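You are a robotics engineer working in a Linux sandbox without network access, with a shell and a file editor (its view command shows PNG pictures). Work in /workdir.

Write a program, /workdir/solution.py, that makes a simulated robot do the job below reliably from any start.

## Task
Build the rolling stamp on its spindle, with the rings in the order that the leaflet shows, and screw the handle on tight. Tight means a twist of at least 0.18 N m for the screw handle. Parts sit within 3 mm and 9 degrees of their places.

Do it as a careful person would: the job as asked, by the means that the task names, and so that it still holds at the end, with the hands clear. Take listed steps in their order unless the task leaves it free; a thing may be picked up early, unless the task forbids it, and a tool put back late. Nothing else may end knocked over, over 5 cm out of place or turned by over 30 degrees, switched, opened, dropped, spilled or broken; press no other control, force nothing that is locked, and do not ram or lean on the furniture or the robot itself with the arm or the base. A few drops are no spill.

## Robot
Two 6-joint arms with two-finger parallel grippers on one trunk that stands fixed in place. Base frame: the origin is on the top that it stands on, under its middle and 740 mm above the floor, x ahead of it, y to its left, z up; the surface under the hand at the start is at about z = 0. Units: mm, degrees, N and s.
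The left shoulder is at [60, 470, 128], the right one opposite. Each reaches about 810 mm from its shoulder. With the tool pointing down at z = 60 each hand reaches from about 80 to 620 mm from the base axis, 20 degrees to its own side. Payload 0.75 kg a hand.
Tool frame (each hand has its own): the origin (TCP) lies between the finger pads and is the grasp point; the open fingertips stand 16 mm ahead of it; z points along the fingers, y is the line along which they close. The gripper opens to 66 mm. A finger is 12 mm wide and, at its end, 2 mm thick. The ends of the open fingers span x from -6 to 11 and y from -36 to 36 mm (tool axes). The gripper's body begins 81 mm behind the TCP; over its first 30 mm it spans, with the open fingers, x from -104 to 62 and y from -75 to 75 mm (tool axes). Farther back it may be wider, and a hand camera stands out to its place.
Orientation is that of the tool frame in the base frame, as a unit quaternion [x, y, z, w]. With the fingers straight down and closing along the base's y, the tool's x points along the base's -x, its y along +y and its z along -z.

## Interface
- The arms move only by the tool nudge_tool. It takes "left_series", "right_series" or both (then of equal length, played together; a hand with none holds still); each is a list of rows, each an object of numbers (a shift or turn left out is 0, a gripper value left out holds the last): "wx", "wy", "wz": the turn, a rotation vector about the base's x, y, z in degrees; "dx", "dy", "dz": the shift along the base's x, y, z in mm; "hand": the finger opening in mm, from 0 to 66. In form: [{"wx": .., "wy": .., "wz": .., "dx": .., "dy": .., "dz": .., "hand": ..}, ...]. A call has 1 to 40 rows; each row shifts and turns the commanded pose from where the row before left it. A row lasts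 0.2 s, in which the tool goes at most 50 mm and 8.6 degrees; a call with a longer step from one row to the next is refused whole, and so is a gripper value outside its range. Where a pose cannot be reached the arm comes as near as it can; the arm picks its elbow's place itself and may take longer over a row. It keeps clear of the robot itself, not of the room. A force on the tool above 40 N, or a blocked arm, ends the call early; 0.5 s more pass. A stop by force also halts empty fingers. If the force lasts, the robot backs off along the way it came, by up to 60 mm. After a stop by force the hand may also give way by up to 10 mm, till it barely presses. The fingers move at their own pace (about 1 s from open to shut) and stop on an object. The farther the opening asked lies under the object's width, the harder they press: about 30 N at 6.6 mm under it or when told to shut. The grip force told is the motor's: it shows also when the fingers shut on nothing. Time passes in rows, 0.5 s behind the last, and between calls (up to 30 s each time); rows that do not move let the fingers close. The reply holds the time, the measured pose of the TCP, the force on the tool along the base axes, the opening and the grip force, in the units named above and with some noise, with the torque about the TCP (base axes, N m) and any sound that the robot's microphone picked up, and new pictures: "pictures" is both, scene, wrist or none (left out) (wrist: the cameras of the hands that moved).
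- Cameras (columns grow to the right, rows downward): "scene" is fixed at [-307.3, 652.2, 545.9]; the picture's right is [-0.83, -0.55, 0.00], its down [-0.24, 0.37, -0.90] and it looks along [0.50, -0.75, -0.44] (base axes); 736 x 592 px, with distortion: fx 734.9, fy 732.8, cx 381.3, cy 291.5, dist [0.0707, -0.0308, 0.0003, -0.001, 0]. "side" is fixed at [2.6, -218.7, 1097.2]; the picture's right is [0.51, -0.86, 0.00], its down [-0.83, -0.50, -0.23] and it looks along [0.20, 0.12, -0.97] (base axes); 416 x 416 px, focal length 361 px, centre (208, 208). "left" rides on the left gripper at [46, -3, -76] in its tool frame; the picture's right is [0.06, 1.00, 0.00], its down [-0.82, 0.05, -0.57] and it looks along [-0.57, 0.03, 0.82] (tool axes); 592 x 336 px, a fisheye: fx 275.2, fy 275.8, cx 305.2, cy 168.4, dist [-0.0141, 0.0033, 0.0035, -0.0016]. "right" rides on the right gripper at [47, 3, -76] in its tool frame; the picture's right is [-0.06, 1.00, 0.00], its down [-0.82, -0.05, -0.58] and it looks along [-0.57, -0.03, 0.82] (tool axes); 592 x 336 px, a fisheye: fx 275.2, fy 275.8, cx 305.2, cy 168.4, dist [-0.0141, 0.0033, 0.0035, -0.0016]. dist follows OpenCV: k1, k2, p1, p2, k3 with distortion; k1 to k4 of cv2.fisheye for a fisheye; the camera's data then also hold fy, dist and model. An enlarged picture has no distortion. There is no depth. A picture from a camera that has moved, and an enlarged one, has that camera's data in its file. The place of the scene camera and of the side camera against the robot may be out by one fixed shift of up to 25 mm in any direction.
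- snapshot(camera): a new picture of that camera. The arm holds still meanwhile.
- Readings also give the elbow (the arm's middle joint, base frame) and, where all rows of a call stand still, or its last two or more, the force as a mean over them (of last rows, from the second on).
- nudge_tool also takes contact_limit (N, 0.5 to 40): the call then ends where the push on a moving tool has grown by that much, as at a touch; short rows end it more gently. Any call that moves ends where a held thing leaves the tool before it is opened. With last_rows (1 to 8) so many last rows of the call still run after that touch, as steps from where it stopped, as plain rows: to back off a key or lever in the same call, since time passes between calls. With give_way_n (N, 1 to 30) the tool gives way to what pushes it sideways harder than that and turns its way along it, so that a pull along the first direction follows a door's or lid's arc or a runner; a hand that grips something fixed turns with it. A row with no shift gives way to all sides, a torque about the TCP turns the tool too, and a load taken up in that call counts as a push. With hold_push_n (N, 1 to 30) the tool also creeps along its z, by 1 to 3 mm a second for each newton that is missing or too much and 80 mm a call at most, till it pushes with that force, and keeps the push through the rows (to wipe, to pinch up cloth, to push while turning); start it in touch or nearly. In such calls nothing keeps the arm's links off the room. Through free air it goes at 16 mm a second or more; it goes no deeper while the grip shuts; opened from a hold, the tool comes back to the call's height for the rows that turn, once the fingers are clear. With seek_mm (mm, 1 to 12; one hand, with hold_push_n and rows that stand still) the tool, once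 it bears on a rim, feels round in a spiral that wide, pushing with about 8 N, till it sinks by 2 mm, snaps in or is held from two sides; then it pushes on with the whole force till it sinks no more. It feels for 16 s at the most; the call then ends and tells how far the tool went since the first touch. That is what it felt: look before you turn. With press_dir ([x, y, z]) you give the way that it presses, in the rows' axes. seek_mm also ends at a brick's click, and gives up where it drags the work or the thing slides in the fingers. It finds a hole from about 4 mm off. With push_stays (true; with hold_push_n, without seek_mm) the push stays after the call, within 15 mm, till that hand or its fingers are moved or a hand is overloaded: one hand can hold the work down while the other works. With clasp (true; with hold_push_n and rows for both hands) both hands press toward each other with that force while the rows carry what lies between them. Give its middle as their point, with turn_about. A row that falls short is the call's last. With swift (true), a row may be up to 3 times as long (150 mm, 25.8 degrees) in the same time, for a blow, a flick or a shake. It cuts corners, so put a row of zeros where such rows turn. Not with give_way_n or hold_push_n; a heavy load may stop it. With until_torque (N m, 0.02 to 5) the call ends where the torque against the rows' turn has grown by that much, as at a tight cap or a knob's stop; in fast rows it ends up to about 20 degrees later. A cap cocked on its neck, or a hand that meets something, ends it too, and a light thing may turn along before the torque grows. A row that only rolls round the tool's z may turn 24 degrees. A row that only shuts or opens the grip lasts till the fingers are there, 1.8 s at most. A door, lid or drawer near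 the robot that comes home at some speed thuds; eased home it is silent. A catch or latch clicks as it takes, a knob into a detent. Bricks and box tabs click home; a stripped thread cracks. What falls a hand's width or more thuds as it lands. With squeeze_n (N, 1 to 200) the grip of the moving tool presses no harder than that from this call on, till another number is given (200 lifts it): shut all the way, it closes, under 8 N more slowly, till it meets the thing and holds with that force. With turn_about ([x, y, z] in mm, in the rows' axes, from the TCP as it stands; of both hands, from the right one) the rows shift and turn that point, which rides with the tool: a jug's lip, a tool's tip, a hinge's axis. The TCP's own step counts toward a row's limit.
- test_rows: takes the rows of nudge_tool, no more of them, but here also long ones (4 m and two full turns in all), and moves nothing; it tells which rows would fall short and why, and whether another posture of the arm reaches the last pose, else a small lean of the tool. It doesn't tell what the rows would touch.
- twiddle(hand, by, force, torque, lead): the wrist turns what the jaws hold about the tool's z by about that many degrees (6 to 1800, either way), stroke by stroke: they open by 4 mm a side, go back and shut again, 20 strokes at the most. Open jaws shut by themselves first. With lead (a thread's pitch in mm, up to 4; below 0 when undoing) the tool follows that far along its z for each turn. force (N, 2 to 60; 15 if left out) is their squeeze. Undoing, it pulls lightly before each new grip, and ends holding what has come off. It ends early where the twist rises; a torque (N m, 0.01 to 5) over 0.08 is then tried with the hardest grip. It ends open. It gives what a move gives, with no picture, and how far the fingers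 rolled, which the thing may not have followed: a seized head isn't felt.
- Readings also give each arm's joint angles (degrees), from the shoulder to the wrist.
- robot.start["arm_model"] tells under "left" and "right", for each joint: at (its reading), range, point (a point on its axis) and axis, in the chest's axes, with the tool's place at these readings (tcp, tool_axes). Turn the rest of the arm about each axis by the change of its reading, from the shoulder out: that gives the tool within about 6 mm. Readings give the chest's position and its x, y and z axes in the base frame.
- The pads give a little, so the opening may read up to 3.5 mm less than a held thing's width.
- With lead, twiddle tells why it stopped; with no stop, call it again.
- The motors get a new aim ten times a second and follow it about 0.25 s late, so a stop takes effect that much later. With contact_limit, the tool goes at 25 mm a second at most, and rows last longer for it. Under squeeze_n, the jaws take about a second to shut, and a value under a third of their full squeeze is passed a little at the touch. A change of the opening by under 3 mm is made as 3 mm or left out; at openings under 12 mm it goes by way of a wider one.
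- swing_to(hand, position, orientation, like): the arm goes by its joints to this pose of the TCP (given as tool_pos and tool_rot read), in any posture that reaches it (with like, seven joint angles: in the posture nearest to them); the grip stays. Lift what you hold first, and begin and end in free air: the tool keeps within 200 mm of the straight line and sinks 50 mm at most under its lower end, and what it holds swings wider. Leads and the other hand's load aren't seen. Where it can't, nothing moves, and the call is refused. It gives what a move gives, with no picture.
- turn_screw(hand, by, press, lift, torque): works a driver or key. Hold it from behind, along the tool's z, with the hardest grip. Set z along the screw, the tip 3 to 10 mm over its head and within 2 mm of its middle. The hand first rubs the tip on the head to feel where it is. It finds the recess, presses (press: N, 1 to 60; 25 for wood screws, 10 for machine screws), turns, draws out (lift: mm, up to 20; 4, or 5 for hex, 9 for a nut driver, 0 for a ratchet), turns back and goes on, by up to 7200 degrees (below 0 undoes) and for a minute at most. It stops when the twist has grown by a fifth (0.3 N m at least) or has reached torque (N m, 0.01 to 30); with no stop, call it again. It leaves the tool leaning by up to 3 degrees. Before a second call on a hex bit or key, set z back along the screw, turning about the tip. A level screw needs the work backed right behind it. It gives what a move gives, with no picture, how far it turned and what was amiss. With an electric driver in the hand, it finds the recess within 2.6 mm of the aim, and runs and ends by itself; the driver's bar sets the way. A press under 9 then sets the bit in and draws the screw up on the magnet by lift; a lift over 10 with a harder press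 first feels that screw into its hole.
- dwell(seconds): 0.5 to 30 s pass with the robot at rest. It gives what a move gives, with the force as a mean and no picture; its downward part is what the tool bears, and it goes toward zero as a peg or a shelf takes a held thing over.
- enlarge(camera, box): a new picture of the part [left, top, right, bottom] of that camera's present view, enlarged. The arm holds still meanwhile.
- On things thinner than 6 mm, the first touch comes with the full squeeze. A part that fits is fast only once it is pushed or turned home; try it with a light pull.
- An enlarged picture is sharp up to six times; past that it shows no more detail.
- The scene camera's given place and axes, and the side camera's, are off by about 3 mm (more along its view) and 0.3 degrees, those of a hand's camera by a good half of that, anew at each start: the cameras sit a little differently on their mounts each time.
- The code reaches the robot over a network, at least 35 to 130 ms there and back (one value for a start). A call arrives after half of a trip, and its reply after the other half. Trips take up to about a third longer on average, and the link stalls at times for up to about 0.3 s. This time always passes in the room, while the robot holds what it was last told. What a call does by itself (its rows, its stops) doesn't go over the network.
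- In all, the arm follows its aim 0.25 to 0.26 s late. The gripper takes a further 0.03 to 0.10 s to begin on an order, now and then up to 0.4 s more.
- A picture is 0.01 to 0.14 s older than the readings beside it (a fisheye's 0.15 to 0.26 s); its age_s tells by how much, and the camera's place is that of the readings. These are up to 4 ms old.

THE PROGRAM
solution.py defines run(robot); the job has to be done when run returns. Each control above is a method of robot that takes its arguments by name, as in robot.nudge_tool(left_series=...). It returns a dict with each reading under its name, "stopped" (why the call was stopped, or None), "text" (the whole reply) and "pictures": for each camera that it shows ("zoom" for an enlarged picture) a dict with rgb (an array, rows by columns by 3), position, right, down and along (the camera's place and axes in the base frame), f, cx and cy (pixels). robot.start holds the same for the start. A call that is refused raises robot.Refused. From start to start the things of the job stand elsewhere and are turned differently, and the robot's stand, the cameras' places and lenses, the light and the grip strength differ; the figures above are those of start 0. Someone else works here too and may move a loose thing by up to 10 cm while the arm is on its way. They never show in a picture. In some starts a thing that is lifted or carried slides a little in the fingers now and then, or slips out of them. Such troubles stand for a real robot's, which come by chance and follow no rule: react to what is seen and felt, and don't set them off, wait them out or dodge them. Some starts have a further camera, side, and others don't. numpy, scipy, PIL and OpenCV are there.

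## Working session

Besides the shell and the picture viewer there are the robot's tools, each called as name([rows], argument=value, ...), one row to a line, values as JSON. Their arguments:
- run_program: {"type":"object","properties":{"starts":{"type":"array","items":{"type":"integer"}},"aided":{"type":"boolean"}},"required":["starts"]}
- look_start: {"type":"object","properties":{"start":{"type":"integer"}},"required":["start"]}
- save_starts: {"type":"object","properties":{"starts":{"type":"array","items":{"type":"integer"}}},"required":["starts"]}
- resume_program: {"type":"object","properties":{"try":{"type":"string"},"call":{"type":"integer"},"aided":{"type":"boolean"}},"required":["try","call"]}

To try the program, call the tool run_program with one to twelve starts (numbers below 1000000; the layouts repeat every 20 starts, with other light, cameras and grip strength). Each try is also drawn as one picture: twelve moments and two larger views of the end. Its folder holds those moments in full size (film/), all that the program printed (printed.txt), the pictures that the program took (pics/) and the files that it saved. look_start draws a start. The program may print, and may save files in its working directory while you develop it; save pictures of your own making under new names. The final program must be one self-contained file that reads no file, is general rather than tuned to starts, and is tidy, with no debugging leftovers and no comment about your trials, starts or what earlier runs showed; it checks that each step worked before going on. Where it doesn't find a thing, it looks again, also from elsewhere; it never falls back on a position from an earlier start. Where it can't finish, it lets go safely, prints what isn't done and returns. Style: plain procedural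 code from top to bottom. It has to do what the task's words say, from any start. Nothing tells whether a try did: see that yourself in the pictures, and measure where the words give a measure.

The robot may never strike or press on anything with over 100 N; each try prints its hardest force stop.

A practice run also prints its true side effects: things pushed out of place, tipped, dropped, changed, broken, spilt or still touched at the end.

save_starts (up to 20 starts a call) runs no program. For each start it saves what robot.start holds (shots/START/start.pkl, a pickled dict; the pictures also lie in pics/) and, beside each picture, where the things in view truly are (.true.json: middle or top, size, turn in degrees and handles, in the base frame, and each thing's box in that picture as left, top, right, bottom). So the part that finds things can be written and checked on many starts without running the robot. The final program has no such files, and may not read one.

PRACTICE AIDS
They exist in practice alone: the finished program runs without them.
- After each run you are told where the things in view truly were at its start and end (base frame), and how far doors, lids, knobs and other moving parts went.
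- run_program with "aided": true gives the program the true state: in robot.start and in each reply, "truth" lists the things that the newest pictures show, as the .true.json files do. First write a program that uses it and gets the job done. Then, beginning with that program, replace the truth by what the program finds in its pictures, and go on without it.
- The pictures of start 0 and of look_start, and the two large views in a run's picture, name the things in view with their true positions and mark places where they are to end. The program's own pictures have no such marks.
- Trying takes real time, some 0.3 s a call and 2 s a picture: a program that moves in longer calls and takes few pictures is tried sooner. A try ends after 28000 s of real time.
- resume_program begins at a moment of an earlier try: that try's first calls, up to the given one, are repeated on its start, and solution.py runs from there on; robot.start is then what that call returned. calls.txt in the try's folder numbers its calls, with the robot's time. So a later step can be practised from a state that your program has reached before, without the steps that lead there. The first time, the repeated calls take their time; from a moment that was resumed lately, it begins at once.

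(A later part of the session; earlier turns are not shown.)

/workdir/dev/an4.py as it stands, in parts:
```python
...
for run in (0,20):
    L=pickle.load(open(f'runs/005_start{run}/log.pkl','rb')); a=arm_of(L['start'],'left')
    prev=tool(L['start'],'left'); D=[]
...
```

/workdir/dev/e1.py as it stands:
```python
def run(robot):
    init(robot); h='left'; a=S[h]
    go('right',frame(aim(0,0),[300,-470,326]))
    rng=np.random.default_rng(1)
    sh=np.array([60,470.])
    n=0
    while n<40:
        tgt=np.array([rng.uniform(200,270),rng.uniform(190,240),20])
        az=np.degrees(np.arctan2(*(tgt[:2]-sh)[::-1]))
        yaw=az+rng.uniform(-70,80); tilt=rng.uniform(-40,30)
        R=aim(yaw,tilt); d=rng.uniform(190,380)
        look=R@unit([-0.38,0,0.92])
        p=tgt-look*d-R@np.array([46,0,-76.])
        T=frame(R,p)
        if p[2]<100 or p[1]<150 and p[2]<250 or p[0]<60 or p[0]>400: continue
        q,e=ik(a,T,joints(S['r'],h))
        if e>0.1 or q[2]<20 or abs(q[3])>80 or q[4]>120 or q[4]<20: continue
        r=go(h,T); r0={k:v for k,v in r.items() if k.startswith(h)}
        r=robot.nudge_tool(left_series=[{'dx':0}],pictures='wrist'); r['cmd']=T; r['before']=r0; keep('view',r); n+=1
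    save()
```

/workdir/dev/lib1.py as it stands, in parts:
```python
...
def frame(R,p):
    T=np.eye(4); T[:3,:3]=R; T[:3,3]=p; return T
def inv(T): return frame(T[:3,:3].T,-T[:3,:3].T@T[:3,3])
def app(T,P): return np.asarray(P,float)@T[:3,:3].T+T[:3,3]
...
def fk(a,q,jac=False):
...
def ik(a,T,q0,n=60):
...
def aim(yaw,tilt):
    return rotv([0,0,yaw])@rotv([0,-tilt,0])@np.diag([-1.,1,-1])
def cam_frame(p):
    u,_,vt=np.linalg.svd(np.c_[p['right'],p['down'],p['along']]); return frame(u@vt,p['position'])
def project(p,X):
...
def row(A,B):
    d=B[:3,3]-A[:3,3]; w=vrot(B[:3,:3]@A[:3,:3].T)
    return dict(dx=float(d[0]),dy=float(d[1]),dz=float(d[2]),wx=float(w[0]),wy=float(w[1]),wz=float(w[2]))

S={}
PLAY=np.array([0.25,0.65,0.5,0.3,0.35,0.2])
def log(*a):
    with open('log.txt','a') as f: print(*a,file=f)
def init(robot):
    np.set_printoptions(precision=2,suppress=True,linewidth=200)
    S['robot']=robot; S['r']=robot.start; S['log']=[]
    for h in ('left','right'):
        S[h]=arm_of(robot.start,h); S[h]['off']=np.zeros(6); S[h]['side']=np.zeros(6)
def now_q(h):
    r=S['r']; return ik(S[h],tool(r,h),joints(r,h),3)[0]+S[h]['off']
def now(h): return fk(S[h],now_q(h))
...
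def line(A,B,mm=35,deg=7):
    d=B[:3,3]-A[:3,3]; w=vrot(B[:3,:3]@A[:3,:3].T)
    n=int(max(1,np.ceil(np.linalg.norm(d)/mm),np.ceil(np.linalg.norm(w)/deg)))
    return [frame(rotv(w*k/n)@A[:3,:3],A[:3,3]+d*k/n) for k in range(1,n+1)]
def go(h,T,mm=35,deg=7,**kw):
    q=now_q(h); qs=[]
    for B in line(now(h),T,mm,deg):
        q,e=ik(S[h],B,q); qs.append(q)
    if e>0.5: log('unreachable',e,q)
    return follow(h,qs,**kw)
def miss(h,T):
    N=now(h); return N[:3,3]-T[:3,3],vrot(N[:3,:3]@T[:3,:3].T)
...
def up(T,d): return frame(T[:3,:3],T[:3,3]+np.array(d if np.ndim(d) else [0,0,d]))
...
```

```bash
cd /workdir; cut -c1-220 $(ls -d runs/* | tail -1)/log.txt
```

```text
STOP stopped in row 6 (right hand): the arm was blocked (upper arm on something outside); the commanded pose is now the measured one
   settle [-3.85  1.75 -2.69] [ 0.11  0.03 -0.44]
   settle [2.05 0.73 1.01] [0.15 0.11 0.15]
   settle [-1.17 -1.55 -0.63] [-0.2  -0.11  0.19]
   settle [2.04 0.59 1.26] [-0.02 -0.12 -0.3 ]
   settle [-0.36  0.25 -1.23] [ 0.1  -0.18  0.03]
   settle end [-0.44 -1.04  1.2 ] [-0.18  0.33  0.26]
   settle [-0.06 -0.16  2.68] [-0.4   0.03  0.27]
   settle [ 0.34 -1.08  2.83] [-0.42 -0.41  0.21]
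   settle [ 0.53 -1.38  2.61] [-0.35 -0.18  0.06]
   settle [ 1.25 -1.45  2.4 ] [-0.83  0.18  0.72]
STOP stopped in row 2 (left hand): the force on the tool passed its limit at 48 N (the readings are from after the stop); the commanded pose is now the measured one
   settle [ 1.08 -1.2   2.44] [-0.7   0.23  0.88]
   settle end [ 1.39 -1.83  2.77] [-0.61 -0.22  0.41]
at 20.1 [236.21 253.67  27.7 ] F [-4.5, 1.0, 3.2] M [-0.08, -0.09, 0.26] open 65.9 0.1 None ['hardest press of base, trunk or arm so far: 98 N', 'stops so far: 2, the hardest at 48 N']
shut 22.1 [234.26 252.92  27.74] F [-5.1, 1.2, 3.6] M [-0.07, 0.08, 0.11] open 49.3 29.8 None ['hardest press of base, trunk or arm so far: 98 N', 'stops so far: 2, the hardest at 48 N']
lift 24.5 [241.93 255.49 267.81] F [-5.4, 4.2, -7.8] M [-0.25, -0.15, 0.04] open 49.3 29.9 None ['hardest press of base, trunk or arm so far: 98 N', 'stops so far: 2, the hardest at 48 N']
   settle [-0.46 -2.25 -3.78] [ 0.59 -0.34 -0.33]
   settle [-0.59  0.09 -0.71] [0.   0.4  0.56]
   settle [0.72 0.1  0.49] [-0.27  0.22  0.09]
   settle [-1.31 -0.24  0.63] [ 0.27 -0.42 -0.4 ]
   settle [ 0.35  0.81 -1.24] [-0.04  0.74  0.64]
   settle end [-0.04 -0.94  2.06] [-0.06 -0.8  -0.67]
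down10 35.5 [225.15  22.35 224.9 ] F [2.1, -7.2, 4.0] M [0.24, 0.02, 0.01] open 49.3 30.0 None ['hardest press of base, trunk or arm so far: 98 N', 'stops so far: 2, the hardest at 48 N']
down20 36.7 [223.42  20.86 220.77] F [3.1, -4.1, 4.5] M [0.27, 0.19, 0.05] open 49.3 29.4 None ['hardest press of base, trunk or arm so far: 98 N', 'stops so far: 2, the hardest at 48 N']
down30 38.2 [226.23  21.04 210.36] F [1.0, -1.6, 4.5] M [0.28, 0.04, 0.0] open 49.3 29.6 None ['hardest press of base, trunk or arm so far: 98 N', 'stops so far: 2, the hardest at 48 N']
down45 39.9 [223.    20.38 192.61] F [1.9, -0.7, 5.6] M [0.24, 0.15, -0.02] open 49.3 29.6 None ['hardest press of base, trunk or arm so far: 98 N', 'stops so far: 2, the hardest at 48 N']
down70 42.0 [224.94  22.18 166.44] F [0.5, -0.9, 5.5] M [0.28, 0.11, -0.06] open 49.3 29.7 None ['hardest press of base, trunk or arm so far: 98 N', 'stops so far: 2, the hardest at 48 N']
down108.0 44.5 [223.23  21.08 130.17] F [0.6, -1.9, 5.2] M [0.28, 0.16, 0.05] open 49.3 29.3 None ['hardest press of base, trunk or arm so far: 98 N', 'stops so far: 2, the hardest at 48 N']
open 47.4 [222.9   21.82 129.63] F [0.3, 1.4, -0.1] M [0.2, 0.15, -0.03] open 65.9 0.2 None ['hardest press of base, trunk or arm so far: 98 N', 'stops so far: 2, the hardest at 48 N']
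[('red stamp ring', [225.0, 20.0, 86.0], -92.0, 0), ('stamp spindle', [225.0, 20.0, 114.0], -90.0, 0)]
   settle [-1.73 -0.87  1.24] [-0.02  0.14 -0.26]
   settle [ 0.84  2.55 -0.81] [ 0.21 -0.2   0.09]
   settle [-0.83 -0.87  1.64] [-0.18  0.13 -0.13]
   settle [ 1.23  2.06 -0.81] [-0.07 -0.14  0.3 ]
   settle [-2.16 -1.51 -0.15] [ 0.23  0.16 -0.18]
   settle end [1.63 0.16 0.28] [-0.17 -0.09  0.28]
   settle [0.25 0.16 3.36] [-0.62 -0.3  -0.19]
   settle [ 0.69 -0.87  3.48] [-0.11 -0.38  0.1 ]
   settle [ 1.49 -1.52  3.39] [-0.68 -0.33  0.33]
   settle [ 1.46 -1.15  3.14] [-0.73  0.14  0.55]
   settle [ 1.32 -1.13  3.27] [-0.47  0.04  0.76]
   settle end [ 1.22 -1.51  3.36] [-0.42 -0.22  0.14]
at 66.5 [358.05  71.15  27.89] F [0.4, 2.2, 19.8] M [-0.17, 0.65, -0.01] open 65.6 0.0 None ['hardest press of base, trunk or arm so far: 98 N', 'stops so far: 2, the hardest at 48 N']
shut 68.2 [348.02  63.04  28.01] F [-6.4, -0.4, 17.9] M [-0.64, 0.13, 0.02] open 34.2 29.2 None ['hardest press of base, trunk or arm so far: 98 N', 'stops so far: 2, the hardest at 48 N']
lift 70.8 [365.73  83.77 230.42] F [-4.8, 3.9, -6.5] M [-0.18, -0.21, 0.05] open 34.2 29.8 None ['hardest press of base, trunk or arm so far: 98 N', 'stops so far: 2, the hardest at 48 N']
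   settle [ 0.55  0.13 -0.13] [-0.42  0.26 -0.27]
down10 75.8 [222.82  22.8  228.88] F [3.0, -5.7, 4.5] M [0.31, 0.17, -0.01] open 34.2 29.8 None ['hardest press of base, trunk or arm so far: 98 N', 'stops so far: 2, the hardest at 48 N']
down20 77.2 [224.77  22.72 220.22] F [0.3, -2.9, 4.6] M [0.3, 0.06, 0.0] open 34.2 30.1 None ['hardest press of base, trunk or arm so far: 98 N', 'stops so far: 2, the hardest at 48 N']
down30 78.7 [222.91  23.22 210.7 ] F [1.6, -2.1, 5.8] M [0.28, 0.15, -0.02] open 34.2 29.7 None ['hardest press of base, trunk or arm so far: 98 N', 'stops so far: 2, the hardest at 48 N']
down45 80.4 [224.4   22.41 191.84] F [-0.1, -2.2, 5.4] M [0.32, 0.07, 0.01] open 34.2 30.2 None ['hardest press of base, trunk or arm so far: 98 N', 'stops so far: 2, the hardest at 48 N']
down70 82.4 [223.31  22.47 165.46] F [1.0, -1.2, 5.0] M [0.28, 0.14, -0.01] open 34.2 30.1 None ['hardest press of base, trunk or arm so far: 98 N', 'stops so far: 2, the hardest at 48 N']
down105.0 84.8 [225.11  22.39 132.85] F [-0.5, -2.2, 5.5] M [0.33, 0.09, -0.03] open 34.2 30.6 None ['hardest press of base, trunk or arm so far: 98 N', 'stops so far: 2, the hardest at 48 N']
open 86.7 [225.11  22.49 132.65] F [-1.0, 3.3, -2.1] M [-0.26, -0.12, 0.0] open 48.0 0.1 None ['hardest press of base, trunk or arm so far: 98 N', 'stops so far: 2, the hardest at 48 N']
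[('red stamp ring', [225.0, 20.0, 86.0], -92.0, 0), ('white spacer', [225.0, 19.0, 97.0], -50.0, 0), ('stamp spindle', [225.0, 20.0, 114.0], -90.0, 0)]
   settle [-3.2   3.18 -0.81] [-0.42 -0.29 -0.12]
   settle [0.4  0.27 0.73] [ 0.36 -0.06  0.47]
   settle [-0.31 -1.15  3.41] [-1.2  -0.21 -0.42]
   settle [ 0.51 -2.5   3.42] [-0.61  0.26  0.24]
   settle [ 0.67 -2.96  3.45] [-0.76 -0.1   0.59]
   settle [ 0.62 -2.87  3.28] [-0.74  0.11  0.45]
   settle [ 0.73 -3.13  3.28] [-0.86 -0.08 -0.49]
   settle end [ 0.66 -2.94  3.37] [-0.8  -0.08 -0.21]
at 101.7 [155.33 157.48  28.3 ] F [8.1, -9.2, 26.8] M [-0.65, 0.38, 0.04] open 65.6 0.1 None ['hardest press of base, trunk or arm so far: 98 N', 'stops so far: 2, the hardest at 48 N']
shut 102.8 [154.39 158.19  28.42] F [-1.8, -0.2, 1.6] M [0.09, 0.02, 0.04] open 59.2 0.1 stopped in row 1 (left hand): the force on the tool passed its limit at 47 N (the readings are from after the stop); the commanded 
lift 105.2 [155.95 150.5  268.34] F [1.8, -1.6, -8.1] M [-0.26, -0.09, -0.08] open 59.2 0.2 None ['hardest press of base, trunk or arm so far: 98 N', 'stops so far: 3, the hardest at 48 N']
   settle [-0.56 -1.21 -0.06] [-0.32 -0.43 -0.43]
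   settle [-0.86  0.87 -0.01] [0.37 0.23 0.37]
   settle [ 1.39 -1.39 -1.32] [-0.23  0.16 -0.16]
   settle [ 0.    0.56 -2.7 ] [ 0.64 -0.17 -0.04]
   settle [ 1.7  -1.39  0.48] [-0.4   0.11 -0.22]
   settle end [-1.91  1.35 -3.48] [ 0.93 -0.21  0.25]
down10 115.4 [225.81  18.86 229.33] F [3.1, -12.5, 4.3] M [0.3, 0.02, 0.05] open 59.2 0.0 None ['hardest press of base, trunk or arm so far: 98 N', 'stops so far: 3, the hardest at 48 N']
down20 117.2 [223.88  21.08 216.37] F [0.3, 0.7, 0.3] M [-0.24, -0.09, 0.02] open 59.2 0.1 None ['hardest press of base, trunk or arm so far: 98 N', 'stops so far: 3, the hardest at 48 N']
down30 118.5 [225.15  22.03 209.85] F [0.7, -3.3, 5.6] M [0.37, 0.03, -0.04] open 59.2 0.0 None ['hardest press of base, trunk or arm so far: 98 N', 'stops so far: 3, the hardest at 48 N']
down45 120.2 [224.31  20.46 194.42] F [1.8, -0.5, 5.9] M [0.26, 0.19, -0.01] open 59.2 0.0 None ['hardest press of base, trunk or arm so far: 98 N', 'stops so far: 3, the hardest at 48 N']
down70 122.3 [225.42  21.47 166.55] F [-0.4, -2.2, 5.9] M [0.3, 0.06, 0.02] open 59.2 0.0 None ['hardest press of base, trunk or arm so far: 98 N', 'stops so far: 3, the hardest at 48 N']
down108.0 124.8 [223.47  20.4  129.75] F [-0.3, -1.9, 5.1] M [0.3, 0.07, -0.01] open 59.2 0.1 None ['hardest press of base, trunk or arm so far: 98 N', 'stops so far: 3, the hardest at 48 N']
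open 126.7 [223.56  20.49 129.55] F [-0.9, 3.2, -1.5] M [-0.24, -0.1, 0.02] open 65.9 0.1 None ['hardest press of base, trunk or arm so far: 98 N', 'stops so far: 3, the hardest at 48 N']
[('red stamp ring', [225.0, 19.0, 86.0], -92.0, 0), ('white spacer', [225.0, 19.0, 97.0], -50.0, 0), ('stamp spindle', [225.0, 20.0, 114.0], -90.0, 0)]
```

```bash
cd /workdir; cat > dev/sheet.py <<'EOF'
import sys,pickle,glob,cv2,numpy as np
def sheet(items,out,cols=3,w=592,h=None):
    ims=[]
    for tag,im in items:
        im=np.ascontiguousarray(im); H=h or int(w*0.72)
        s=min(w/im.shape[1],H/im.shape[0]); im=cv2.resize(im,None,fx=s,fy=s,interpolation=cv2.INTER_AREA if s<1 else cv2.INTER_CUBIC)
        c=np.zeros((H,w,3),np.uint8); c[:im.shape[0],:im.shape[1]]=im[:H,:w]
        cv2.putText(c,str(tag),(4,16),0,0.55,(0,0,0),3); cv2.putText(c,str(tag),(4,16),0,0.55,(0,255,255),1); ims.append(c)
    while len(ims)%cols: ims.append(np.zeros_like(ims[0]))
    cv2.imwrite(out,np.vstack([np.hstack(ims[k:k+cols]) for k in range(0,len(ims),cols)]),[cv2.IMWRITE_JPEG_QUALITY,90])
if __name__=='__main__':
    L=pickle.load(open(sys.argv[1]+'/log.pkl','rb'))['log']
    if len(sys.argv)<3: print([(i,t) for i,(t,r) in enumerate(L)]); sys.exit()
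    idx=eval(sys.argv[2])
    sheet([(f'{i} {L[i][0]}',list(L[i][1]['pictures'].values())[0]['rgb'][...,::-1]) for i in idx],'v/a.jpg',*[int(x) for x in sys.argv[3:]])
EOF
python3 dev/sheet.py runs/006_start0 "[0,1,2,4,5,6,7,8,9,10,11,13]" 4 460
```

```text
(no output)
```

View /workdir/v/a.jpg

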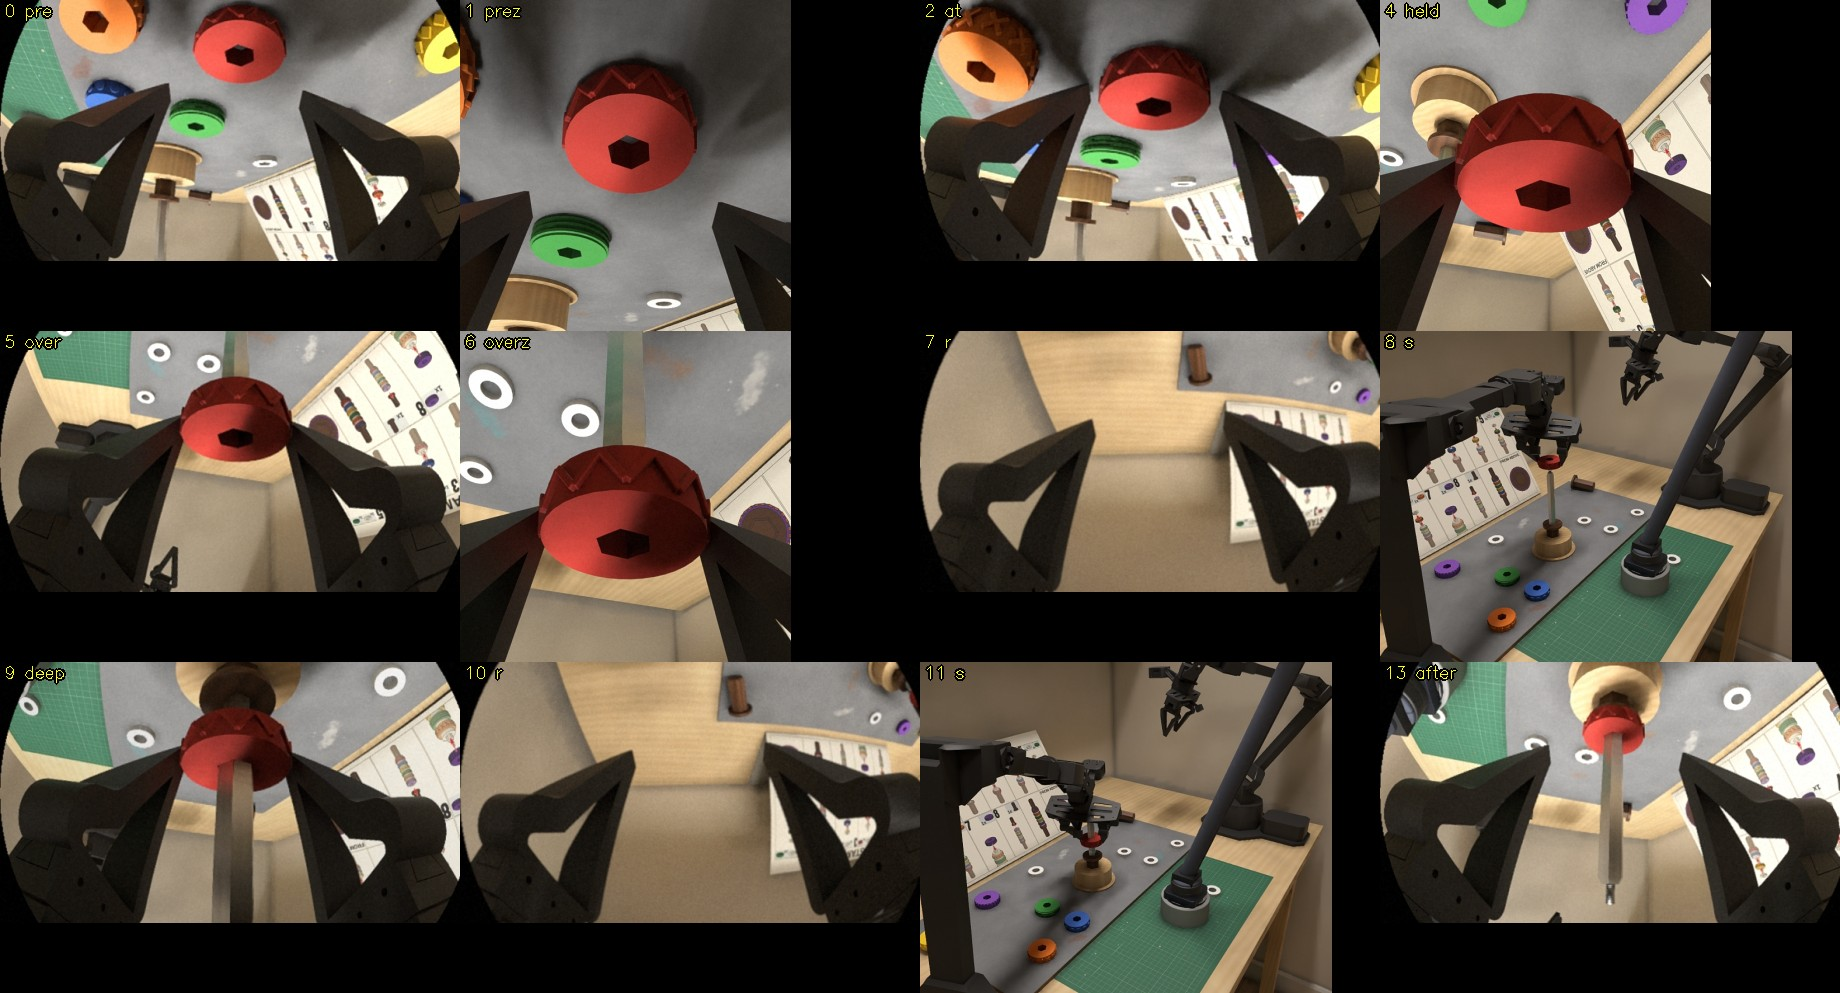

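```bash
cd /workdir; python3 -c "
import pickle
L=pickle.load(open('runs/006_start0/log.pkl','rb'))['log']; r=L[0][1]
print({k:v for k,v in r.items() if k.startswith('right')})
"; cat > dev/e3.py <<'EOF'
def run(robot):
    init(robot); h='left'; a=S[h]
    T=frame(aim(-65,30),[235,60,260]); go(h,T,rest=2)
    q0=now_q(h); cur=[q0.copy()]
    def cmd(*qs,rest=0):
        rows=[]
        for q in qs:
            rows.append(row(fk(a,cur[0]),fk(a,q))); cur[0]=np.array(q)
        S['r']=robot.nudge_tool(left_series=rows+[{'dx':0}]*rest); return now_q(h)-q0
    E=np.eye(6); out=[]
    for j in range(6):
        st=0.25
        seq=list(range(1,9))+list(range(7,-9,-1))+list(range(-7,1))
        res=np.array([cmd(q0+E[j]*st*k) for k in seq]); out.append(res)
        log('joint',j,np.array(seq)*st); log('   ',res[:,j]); log('   others std',res.std(0))
    rng=np.random.default_rng(0)
    D=np.array([0.3,0.75,0.55,0.35,0.42,0.25])
    for name,amps in (('fast',[2,-1.7,1.4,-1.2,1,-0.8,0.6,0]),('slow',[1.6,1.6,-1.3,-1.3,1.1,1.1,-0.9,-0.9,0.7,0.7,0]),('none',[0])):
        R=[]
        for k in range(8):
            cmd(q0+rng.choice([-2,2],6))
            d=cmd(*[q0+D*x for x in amps],rest=1); R.append(np.r_[d,now(h)[:3,3]])
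        log(name,'mean',np.mean(R,0),'std',np.std(R,0))
EOF
cat dev/lib1.py dev/e3.py > solution.py
```

```text
{'right_tool_pos': [241.6, -359.0, 285.6], 'right_tool_rot': [-0.035, 0.982, 0.026, 0.182], 'right_wrist_force': [2.1, -0.3, -0.9], 'right_wrist_torque': [0.11, -0.07, 0.04], 'right_opening': 65.9, 'right_grip_force': 0.2, 'right_joint angles': [41.6, -39.0, 0.0, 114.8, -10.9, 86.1, 36.4], 'right_elbow': [-46.9, -564.9, 398.8]}
```

run_program(starts=[0])

```text
start 0: the program crashed; ended at 186 s after 205 calls; force stops 0; side effects: none; picture: runs/007_start0/film.png
truly, at the start (base frame, mm): red stamp ring middle [235.0, 255.0, 16.0], turned -90.0 degrees; white spacer middle [155.0, -120.0, 13.0], turned 90.0 degrees; blue stamp ring middle [155.0, 160.0, 16.0], turned -73.0 degrees; white spacer middle [141.0, -234.0, 13.0], turned -42.0 degrees; yellow stamp ring middle [345.0, 339.0, 16.0], turned -9.0 degrees; white spacer middle [235.0, -120.0, 13.0], turned 90.0 degrees; green stamp ring middle [235.0, 160.0, 16.0], turned -39.0 degrees; white spacer middle [-19.0, -99.0, 4.0], turned 100.0 degrees; orange stamp ring middle [155.0, 255.0, 16.0], turned -22.0 degrees; white spacer middle [358.0, 71.0, 13.0], turned -32.0 degrees; purple stamp ring middle [359.0, 209.0, 16.0], turned -67.0 degrees; screw handle middle [350.0, -283.0, 27.0], turned -75.0 degrees; stamp spindle middle [225.0, 20.0, 114.0], turned -90.0 degrees; rolling stamp work board middle [265.0, 20.0, 25.0], turned -90.0 degrees; rolling stamp leaflet middle [546.0, 8.0, 133.0], turned -90.0 degrees
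truly, at the end (base frame, mm): red stamp ring middle [235.0, 255.0, 16.0], turned -90.0 degrees; white spacer middle [155.0, -120.0, 13.0], turned 90.0 degrees; blue stamp ring middle [155.0, 160.0, 16.0], turned -73.0 degrees; white spacer middle [141.0, -234.0, 13.0], turned -42.0 degrees; yellow stamp ring middle [345.0, 339.0, 16.0], turned -9.0 degrees; white spacer middle [235.0, -120.0, 13.0], turned 90.0 degrees; green stamp ring middle [235.0, 160.0, 16.0], turned -39.0 degrees; white spacer middle [-19.0, -99.0, 4.0], turned 100.0 degrees; orange stamp ring middle [155.0, 255.0, 16.0], turned -22.0 degrees; white spacer middle [358.0, 71.0, 13.0], turned -32.0 degrees; purple stamp ring middle [359.0, 209.0, 16.0], turned -67.0 degrees; screw handle middle [350.0, -283.0, 27.0], turned -75.0 degrees; stamp spindle middle [225.0, 20.0, 114.0], turned -90.0 degrees; rolling stamp work board middle [265.0, 20.0, 25.0], turned -90.0 degrees; rolling stamp leaflet middle [546.0, 8.0, 133.0], turned -90.0 degrees
Traceback (most recent call last):
  File "solution.py", line 148, in run
    d=cmd(*[q0+D*x for x in amps],rest=1); R.append(np.r_[d,now(h)[:3,3]])
  File "solution.py", line 135, in cmd
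    S['r']=robot.nudge_tool(left_series=rows+[{'dx':0}]*rest); return now_q(h)-q0
           ~~~~~~~~~~~~~~~~^^^^^^^^^^^^^^^^^^^^^^^^^^^^^^^^^^
Refused: row 1 steps farther than a row can; nothing moved
```

```bash
cd /workdir; cut -c1-220 $(ls -d runs/* | tail -1)/log.txt | grep -v "^joint [1-5]"
```

```text
joint 0 [ 0.25  0.5   0.75  1.    1.25  1.5   1.75  2.    1.75  1.5   1.25  1.    0.75  0.5   0.25  0.   -0.25 -0.5  -0.75 -1.   -1.25 -1.5  -1.75 -2.   -1.75 -1.5  -1.25 -1.   -0.75 -0.5  -0.25  0.  ]
    [ 0.22  0.66  0.77  1.07  1.21  1.37  1.65  2.07  2.09  2.11  1.71  1.36  1.03  0.78  0.64  0.6   0.35 -0.1  -0.24 -0.73 -0.79 -0.98 -1.31 -1.49 -1.51 -1.29 -1.21 -1.07 -0.71 -0.42 -0.05  0.  ]
   others std [1.12 0.09 0.12 0.16 0.16 0.13]
    [ 0.3   0.28  0.38  0.85  0.95  1.22  1.56  1.82  1.84  1.78  1.85  1.85  1.78  1.76  1.79  1.79  1.73  1.71  1.23  1.16  0.78  0.31  0.25 -0.01 -0.03 -0.08 -0.15 -0.05 -0.08 -0.11 -0.06  0.01]
   others std [0.06 0.78 0.05 0.12 0.08 0.16]
    [ 0.32  0.37  0.46  0.98  0.99  1.08  1.39  1.76  1.81  1.86  1.78  1.82  1.44  1.41  1.29  0.81  0.64  0.43 -0.27 -0.38 -0.72 -0.89 -0.87 -1.43 -1.5  -1.29 -1.32 -1.04 -0.4  -0.45 -0.23 -0.09]
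   others std [0.04 0.08 1.08 0.1  0.15 0.11]
    [ 0.36  0.29  0.65  0.74  0.79  1.93  1.93  2.    1.99  1.66  1.05  1.08  0.9   0.7   0.04  0.1   0.1  -0.57 -0.57 -1.23 -1.39 -1.38 -1.77 -1.89 -1.88 -1.58 -1.59 -1.28 -1.13 -1.19 -0.41 -0.19]
   others std [0.09 0.06 0.07 1.24 0.1  0.25]
    [ 0.3   0.47  0.52  1.02  1.02  1.51  1.49  1.9   2.    1.9   1.9   1.3   1.15  1.17  0.45  0.29  0.3   0.02 -0.48 -0.48 -0.6  -1.39 -1.41 -1.72 -1.68 -1.66 -1.06 -1.04 -1.04 -0.46 -0.45  0.13]
   others std [0.08 0.03 0.06 0.12 1.16 0.21]
    [-0.2  -0.19 -0.06  0.27  0.8   0.97  1.08  1.52  1.58  1.52  1.29  1.03  0.61  0.62  0.26  0.06 -0.12 -0.65 -0.65 -1.01 -1.01 -1.53 -1.53 -2.16 -2.16 -1.78 -1.69 -1.69 -1.34 -1.34 -0.71 -0.69]
   others std [0.04 0.03 0.09 0.14 0.08 1.14]
```

```bash
cd /workdir; cat > dev/e3.py <<'EOF'
def run(robot):
    init(robot); h='left'; a=S[h]
    T=frame(aim(-65,30),[235,60,260]); go(h,T,rest=2)
    q0=now_q(h); cur=[q0.copy()]
    def cmd(*qs,rest=0):
        rows=[]
        for q in qs:
            A=fk(a,cur[0])
            for B in line(A,fk(a,q),48,8): rows.append(row(A,B)); A=B
            cur[0]=np.array(q)
        S['r']=robot.nudge_tool(left_series=rows+[{'dx':0}]*rest); return now_q(h)-q0
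    rng=np.random.default_rng(0)
    D=np.array([0.3,0.9,0.6,0.35,0.42,0.25])
    for name,amps in (('fast',[2,-1.7,1.4,-1.2,1,-0.8,0.6,0]),('slow',[1.6,1.6,-1.3,-1.3,1.1,1.1,-0.9,-0.9,0.7,0.7,0]),('long',[(-1)**k*(1.8-k*0.09) for k in range(20)]+[0]),('none',[0]),('same',None),('still',[0]*15)):
        R=[]
        for k in range(8):
            cmd(q0+(rng.choice([-2,2],6) if amps else 2))
            d=cmd(*[q0+D*x for x in amps or [0]],rest=1); R.append(np.r_[d,now(h)[:3,3]])
        log(name,'mean',np.mean(R,0),'std',np.std(R,0))
    T=now(h)
    for v in ([0.4,0,0],[0,0.4,0],[0,0,-0.4]):
        R=[]
        for k in range(20):
            S['r']=robot.nudge_tool(left_series=[dict(dx=v[0],dy=v[1],dz=v[2])]); R.append(now(h)[:3,3]-T[:3,3])
        log(v); log(np.array(R).T)
EOF
cat dev/lib1.py dev/e3.py > solution.py
```

```text
(no output)
```

run_program(starts=[0])

```text
start 0: the program ran to its end; ended at 230 s after 157 calls; force stops 0; side effects: none; picture: runs/008_start0/film.png
truly, at the start (base frame, mm): red stamp ring middle [235.0, 255.0, 16.0], turned -90.0 degrees; white spacer middle [155.0, -120.0, 13.0], turned 90.0 degrees; blue stamp ring middle [155.0, 160.0, 16.0], turned -73.0 degrees; white spacer middle [141.0, -234.0, 13.0], turned -42.0 degrees; yellow stamp ring middle [345.0, 339.0, 16.0], turned -9.0 degrees; white spacer middle [235.0, -120.0, 13.0], turned 90.0 degrees; green stamp ring middle [235.0, 160.0, 16.0], turned -39.0 degrees; white spacer middle [-19.0, -99.0, 4.0], turned 100.0 degrees; orange stamp ring middle [155.0, 255.0, 16.0], turned -22.0 degrees; white spacer middle [358.0, 71.0, 13.0], turned -32.0 degrees; purple stamp ring middle [359.0, 209.0, 16.0], turned -67.0 degrees; screw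 handle middle [350.0, -283.0, 27.0], turned -75.0 degrees; stamp spindle middle [225.0, 20.0, 114.0], turned -90.0 degrees; rolling stamp work board middle [265.0, 20.0, 25.0], turned -90.0 degrees; rolling stamp leaflet middle [546.0, 8.0, 133.0], turned -90.0 degrees
truly, at the end (base frame, mm): red stamp ring middle [235.0, 255.0, 16.0], turned -90.0 degrees; white spacer middle [155.0, -120.0, 13.0], turned 90.0 degrees; blue stamp ring middle [155.0, 160.0, 16.0], turned -73.0 degrees; white spacer middle [141.0, -234.0, 13.0], turned -42.0 degrees; yellow stamp ring middle [345.0, 339.0, 16.0], turned -9.0 degrees; white spacer middle [235.0, -120.0, 13.0], turned 90.0 degrees; green stamp ring middle [235.0, 160.0, 16.0], turned -39.0 degrees; white spacer middle [-19.0, -99.0, 4.0], turned 100.0 degrees; orange stamp ring middle [155.0, 255.0, 16.0], turned -22.0 degrees; white spacer middle [358.0, 71.0, 13.0], turned -32.0 degrees; purple stamp ring middle [359.0, 209.0, 16.0], turned -67.0 degrees; screw handle middle [350.0, -283.0, 27.0], turned -75.0 degrees; stamp spindle middle [225.0, 20.0, 114.0], turned -90.0 degrees; rolling stamp work board middle [265.0, 20.0, 25.0], turned -90.0 degrees; rolling stamp leaflet middle [546.0, 8.0, 133.0], turned -90.0 degrees
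```

```bash
cd /workdir; cut -c1-220 $(ls -d runs/* | tail -1)/log.txt
```

```text
fast mean [  0.26   1.14   0.18   0.07   0.3   -0.25 231.81  57.48 245.69] std [0.17 0.39 0.25 0.15 0.27 0.25 0.91 1.4  3.03]
slow mean [  0.41   1.02   0.3   -0.01   0.33  -0.15 230.69  57.74 245.71] std [0.14 0.21 0.31 0.13 0.22 0.13 1.18 0.9  0.75]
long mean [  0.32   0.68   0.59   0.17  -0.07  -0.29 230.66  58.16 247.08] std [0.16 0.25 0.23 0.18 0.17 0.23 1.03 0.65 2.12]
none mean [  0.37   0.65   0.7    0.1   -0.3   -0.06 230.57  57.9  246.91] std [0.24 0.91 0.45 0.14 0.35 0.26 1.67 2.16 7.57]
same mean [  0.65   1.56   1.2    0.15   0.22  -0.04 227.91  58.3  235.53] std [0.17 0.25 0.51 0.18 0.36 0.21 1.12 1.39 2.25]
still mean [  0.51   0.58   0.91  -0.    -0.25  -0.06 229.53  58.49 245.92] std [0.2  1.   0.59 0.25 0.33 0.27 1.87 2.69 5.85]
[0.4, 0, 0]
[[-0.  -0.   0.3  1.4  1.5  1.6  1.9  2.   2.4  3.   3.9  4.   4.4  4.5  4.6  5.2  5.7  5.4  5.5  6.3]
 [ 0.   0.  -0.2  0.   0.1  0.1  0.3  0.5  0.6  0.9  1.1  0.8  1.   1.   1.   1.   1.1  1.   1.   1.3]
 [-0.3 -0.5 -0.7 -1.1 -1.4 -1.5 -1.6 -1.4 -1.5 -1.8 -2.  -2.  -1.9 -2.  -2.1 -2.  -1.9 -2.1 -2.1 -1.9]]
[0, 0.4, 0]
[[ 6.3  6.4  6.7  6.8  6.9  7.8  8.   8.1  7.9  7.9  7.8  7.8  7.8  8.2  8.2  8.5  8.5  8.5  8.5  8.5]
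 [ 1.3  1.2  1.3  1.2  1.2  1.7  1.8  1.9  2.1  2.3  3.   3.2  3.3  3.8  3.9  4.6  4.7  4.8  5.3  5.4]
 [-2.  -2.  -2.2 -2.4 -2.6 -2.9 -3.1 -3.2 -3.6 -3.8 -5.3 -5.6 -5.8 -6.1 -6.3 -7.7 -7.8 -7.9 -8.9 -9.1]]
[0, 0, -0.4]
[[  8.8   8.9   8.9   8.9   8.7   8.7   8.6   8.7   8.6   8.6   8.6   8.8   8.8   8.7   8.6   8.6   8.6   8.6   8.6   8.6]
 [  5.7   6.2   6.3   6.4   6.5   6.6   6.7   6.3   6.3   6.4   6.5   6.2   6.3   6.8   7.2   7.5   7.6   7.6   7.6   7.6]
 [ -9.4 -10.3 -10.5 -10.5 -11.3 -11.5 -11.6 -11.7 -12.7 -12.8 -12.9 -13.  -13.2 -14.2 -15.3 -17.1 -17.1 -17.1 -17.  -16.9]]
```

```bash
cd /workdir; cat > dev/e3.py <<'EOF'
def run(robot):
    init(robot); h='left'; a=S[h]
    rng=np.random.default_rng(0)
    def step(dq):
        q=now_q(h); A=fk(a,q); rows=[]
        for B in line(A,fk(a,q+dq),48,8): rows.append(row(A,B)); A=B
        S['r']=robot.nudge_tool(left_series=rows)
    for name,g,kick,cap in (('A',1.0,0,0),('B',0.7,2.0,1.0),('C',0.6,4.0,0.7),('D',0.8,1.0,1.3)):
        E=[];N=[]
        for t in range(10):
            T=frame(aim(-65+rng.uniform(-15,15),30),np.array([235,60,260])+rng.uniform(-10,10,3)) if t%2 else frame(aim(-45+rng.uniform(-15,15),30),np.array([260,230,90])+rng.uniform(-10,10,3))
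            go(h,up(now(h),[0,0,max(0,260-now(h)[2,3])]));go(h,up(T,[0,0,270-T[2,3]+20])); go(h,T,rest=1)
            qt=ik(a,T,now_q(h))[0]; side=a['side'].copy(); e=[]
            for k in range(8):
                d,w=miss(h,T); e.append([np.hypot(*d[:2]),abs(d[2]),np.linalg.norm(w)])
                q=now_q(h); err=qt-q
                room=PLAY*np.sign(err)-PLAY*side
                extra=np.sign(err)*np.minimum(np.minimum(np.abs(room),cap*PLAY),kick*np.maximum(np.abs(err)-0.05,0))
                step(g*err+extra)
                moved=now_q(h)-q
                side=np.clip(side+(g*err+extra-moved)/PLAY,-1,1); side=np.where(np.abs(moved)>0.12,np.sign(moved),side)
            a['side']=side
            E.append(e)
        E=np.array(E); ok=(E[...,0]<0.7)&(E[...,1]<1.2)
        log(name,'lat',np.sqrt((E[...,0]**2).mean(0)),'z',np.sqrt((E[...,1]**2).mean(0)),'rot',E[:,:,2].mean(0),'first',[int(np.argmax(o)) if o.any() else -1 for o in ok])
EOF
cat dev/lib1.py dev/e3.py > solution.py
```

```text
(no output)
```

run_program(starts=[0])

```text
start 0: the program ran to its end; ended at 464 s after 440 calls; force stops 0; side effects: none; picture: runs/009_start0/film.png
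truly, at the start (base frame, mm): red stamp ring middle [235.0, 255.0, 16.0], turned -90.0 degrees; white spacer middle [155.0, -120.0, 13.0], turned 90.0 degrees; blue stamp ring middle [155.0, 160.0, 16.0], turned -73.0 degrees; white spacer middle [141.0, -234.0, 13.0], turned -42.0 degrees; yellow stamp ring middle [345.0, 339.0, 16.0], turned -9.0 degrees; white spacer middle [235.0, -120.0, 13.0], turned 90.0 degrees; green stamp ring middle [235.0, 160.0, 16.0], turned -39.0 degrees; white spacer middle [-19.0, -99.0, 4.0], turned 100.0 degrees; orange stamp ring middle [155.0, 255.0, 16.0], turned -22.0 degrees; white spacer middle [358.0, 71.0, 13.0], turned -32.0 degrees; purple stamp ring middle [359.0, 209.0, 16.0], turned -67.0 degrees; screw handle middle [350.0, -283.0, 27.0], turned -75.0 degrees; stamp spindle middle [225.0, 20.0, 114.0], turned -90.0 degrees; rolling stamp work board middle [265.0, 20.0, 25.0], turned -90.0 degrees; rolling stamp leaflet middle [546.0, 8.0, 133.0], turned -90.0 degrees
truly, at the end (base frame, mm): red stamp ring middle [235.0, 255.0, 16.0], turned -90.0 degrees; white spacer middle [155.0, -120.0, 13.0], turned 90.0 degrees; blue stamp ring middle [155.0, 160.0, 16.0], turned -73.0 degrees; white spacer middle [141.0, -234.0, 13.0], turned -42.0 degrees; yellow stamp ring middle [345.0, 339.0, 16.0], turned -9.0 degrees; white spacer middle [235.0, -120.0, 13.0], turned 90.0 degrees; green stamp ring middle [235.0, 160.0, 16.0], turned -39.0 degrees; white spacer middle [-19.0, -99.0, 4.0], turned 100.0 degrees; orange stamp ring middle [155.0, 255.0, 16.0], turned -22.0 degrees; white spacer middle [358.0, 71.0, 13.0], turned -32.0 degrees; purple stamp ring middle [359.0, 209.0, 16.0], turned -67.0 degrees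; screw handle middle [350.0, -283.0, 27.0], turned -75.0 degrees; stamp spindle middle [225.0, 20.0, 114.0], turned -90.0 degrees; rolling stamp work board middle [265.0, 20.0, 25.0], turned -90.0 degrees; rolling stamp leaflet middle [546.0, 8.0, 133.0], turned -90.0 degrees
```

```bash
cd /workdir; cut -c1-260 $(ls -d runs/* | tail -1)/log.txt
```

```text
A lat [3.32 2.13 2.02 1.39 1.36 1.71 1.3  0.98] z [3.64 3.03 2.92 2.32 1.72 1.25 1.38 1.62] rot [0.54 0.4  0.48 0.39 0.32 0.35 0.33 0.29] first [-1, -1, -1, -1, 3, -1, -1, 1, 4, 7]
B lat [4.4  2.93 1.32 1.37 1.3  1.38 1.04 1.4 ] z [4.12 2.58 1.68 1.48 1.32 1.28 1.18 1.53] rot [0.57 0.43 0.3  0.38 0.35 0.35 0.31 0.43] first [2, -1, 4, -1, 2, -1, 2, -1, 7, 6]
C lat [3.4  2.53 1.56 1.23 0.87 0.78 0.86 0.86] z [2.08 2.8  2.34 1.44 1.1  0.68 1.04 1.69] rot [0.55 0.41 0.33 0.32 0.35 0.27 0.37 0.34] first [5, 3, 5, 5, 4, 4, 4, -1, 2, 4]
D lat [3.87 2.13 1.63 1.53 1.43 1.01 1.55 0.86] z [2.35 2.44 2.36 2.12 1.6  1.43 1.22 0.99] rot [0.55 0.35 0.46 0.53 0.37 0.33 0.33 0.28] first [5, -1, 7, 7, 6, 5, 4, -1, 6, 0]
```

```bash
cd /workdir; cat > dev/an5.py <<'EOF'
import sys; sys.path.insert(0,'/workdir/dev')
from lib1 import *
from sheet import sheet
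import json
items=[]
def circ(c,r): t=np.linspace(0,2*np.pi,40); return np.c_[c[0]+r*np.cos(t),c[1]+r*np.sin(t),c[2]+0*t]
for s in (6,10,13,0):
    d=pickle.load(open(f'shots/{s}/start.pkl','rb')); p=d['pictures']['scene']; C=cam_frame(p)
    T={t['name']:t for f in ('scene','side') for t in json.load(open(f'shots/{s}/pics/000_{f}.true.json'))['things']}
    im=cv2.resize(p['rgb'][...,::-1],None,fx=1.25,fy=1.25); im=cv2.convertScaleAbs(im,alpha=1.4)
    def draw(P,col=(0,255,0)): cv2.polylines(im,[((project(p,app(inv(C),P))+0.5)*1.25*16).astype(np.int32)],False,col,1,cv2.LINE_AA,4)
    sp=np.array(T['stamp spindle']['centre']); lf=np.array(T['rolling stamp leaflet']['centre'])
    draw(circ([0,0,0],50)); draw(circ([0,0,50],50)); draw(np.array([[0,0,110],[-210,0,760]]))
    draw(circ([*sp[:2],49],42)); draw(circ([*sp[:2],12],48)); draw(np.array([[*sp[:2],0],[*sp[:2],215]]))
    draw(lf+np.array([[-96,-210,-133],[-96,210,-133],[96,210,132],[96,-210,132],[-96,-210,-133]]))
    draw(circ([60,-470,20],100));draw(circ([60,470,20],100))
    items.append((s,im))
sheet(items,'v/a.jpg',2,920,740)
EOF
python3 dev/an5.py
```

```text
(no output)
```

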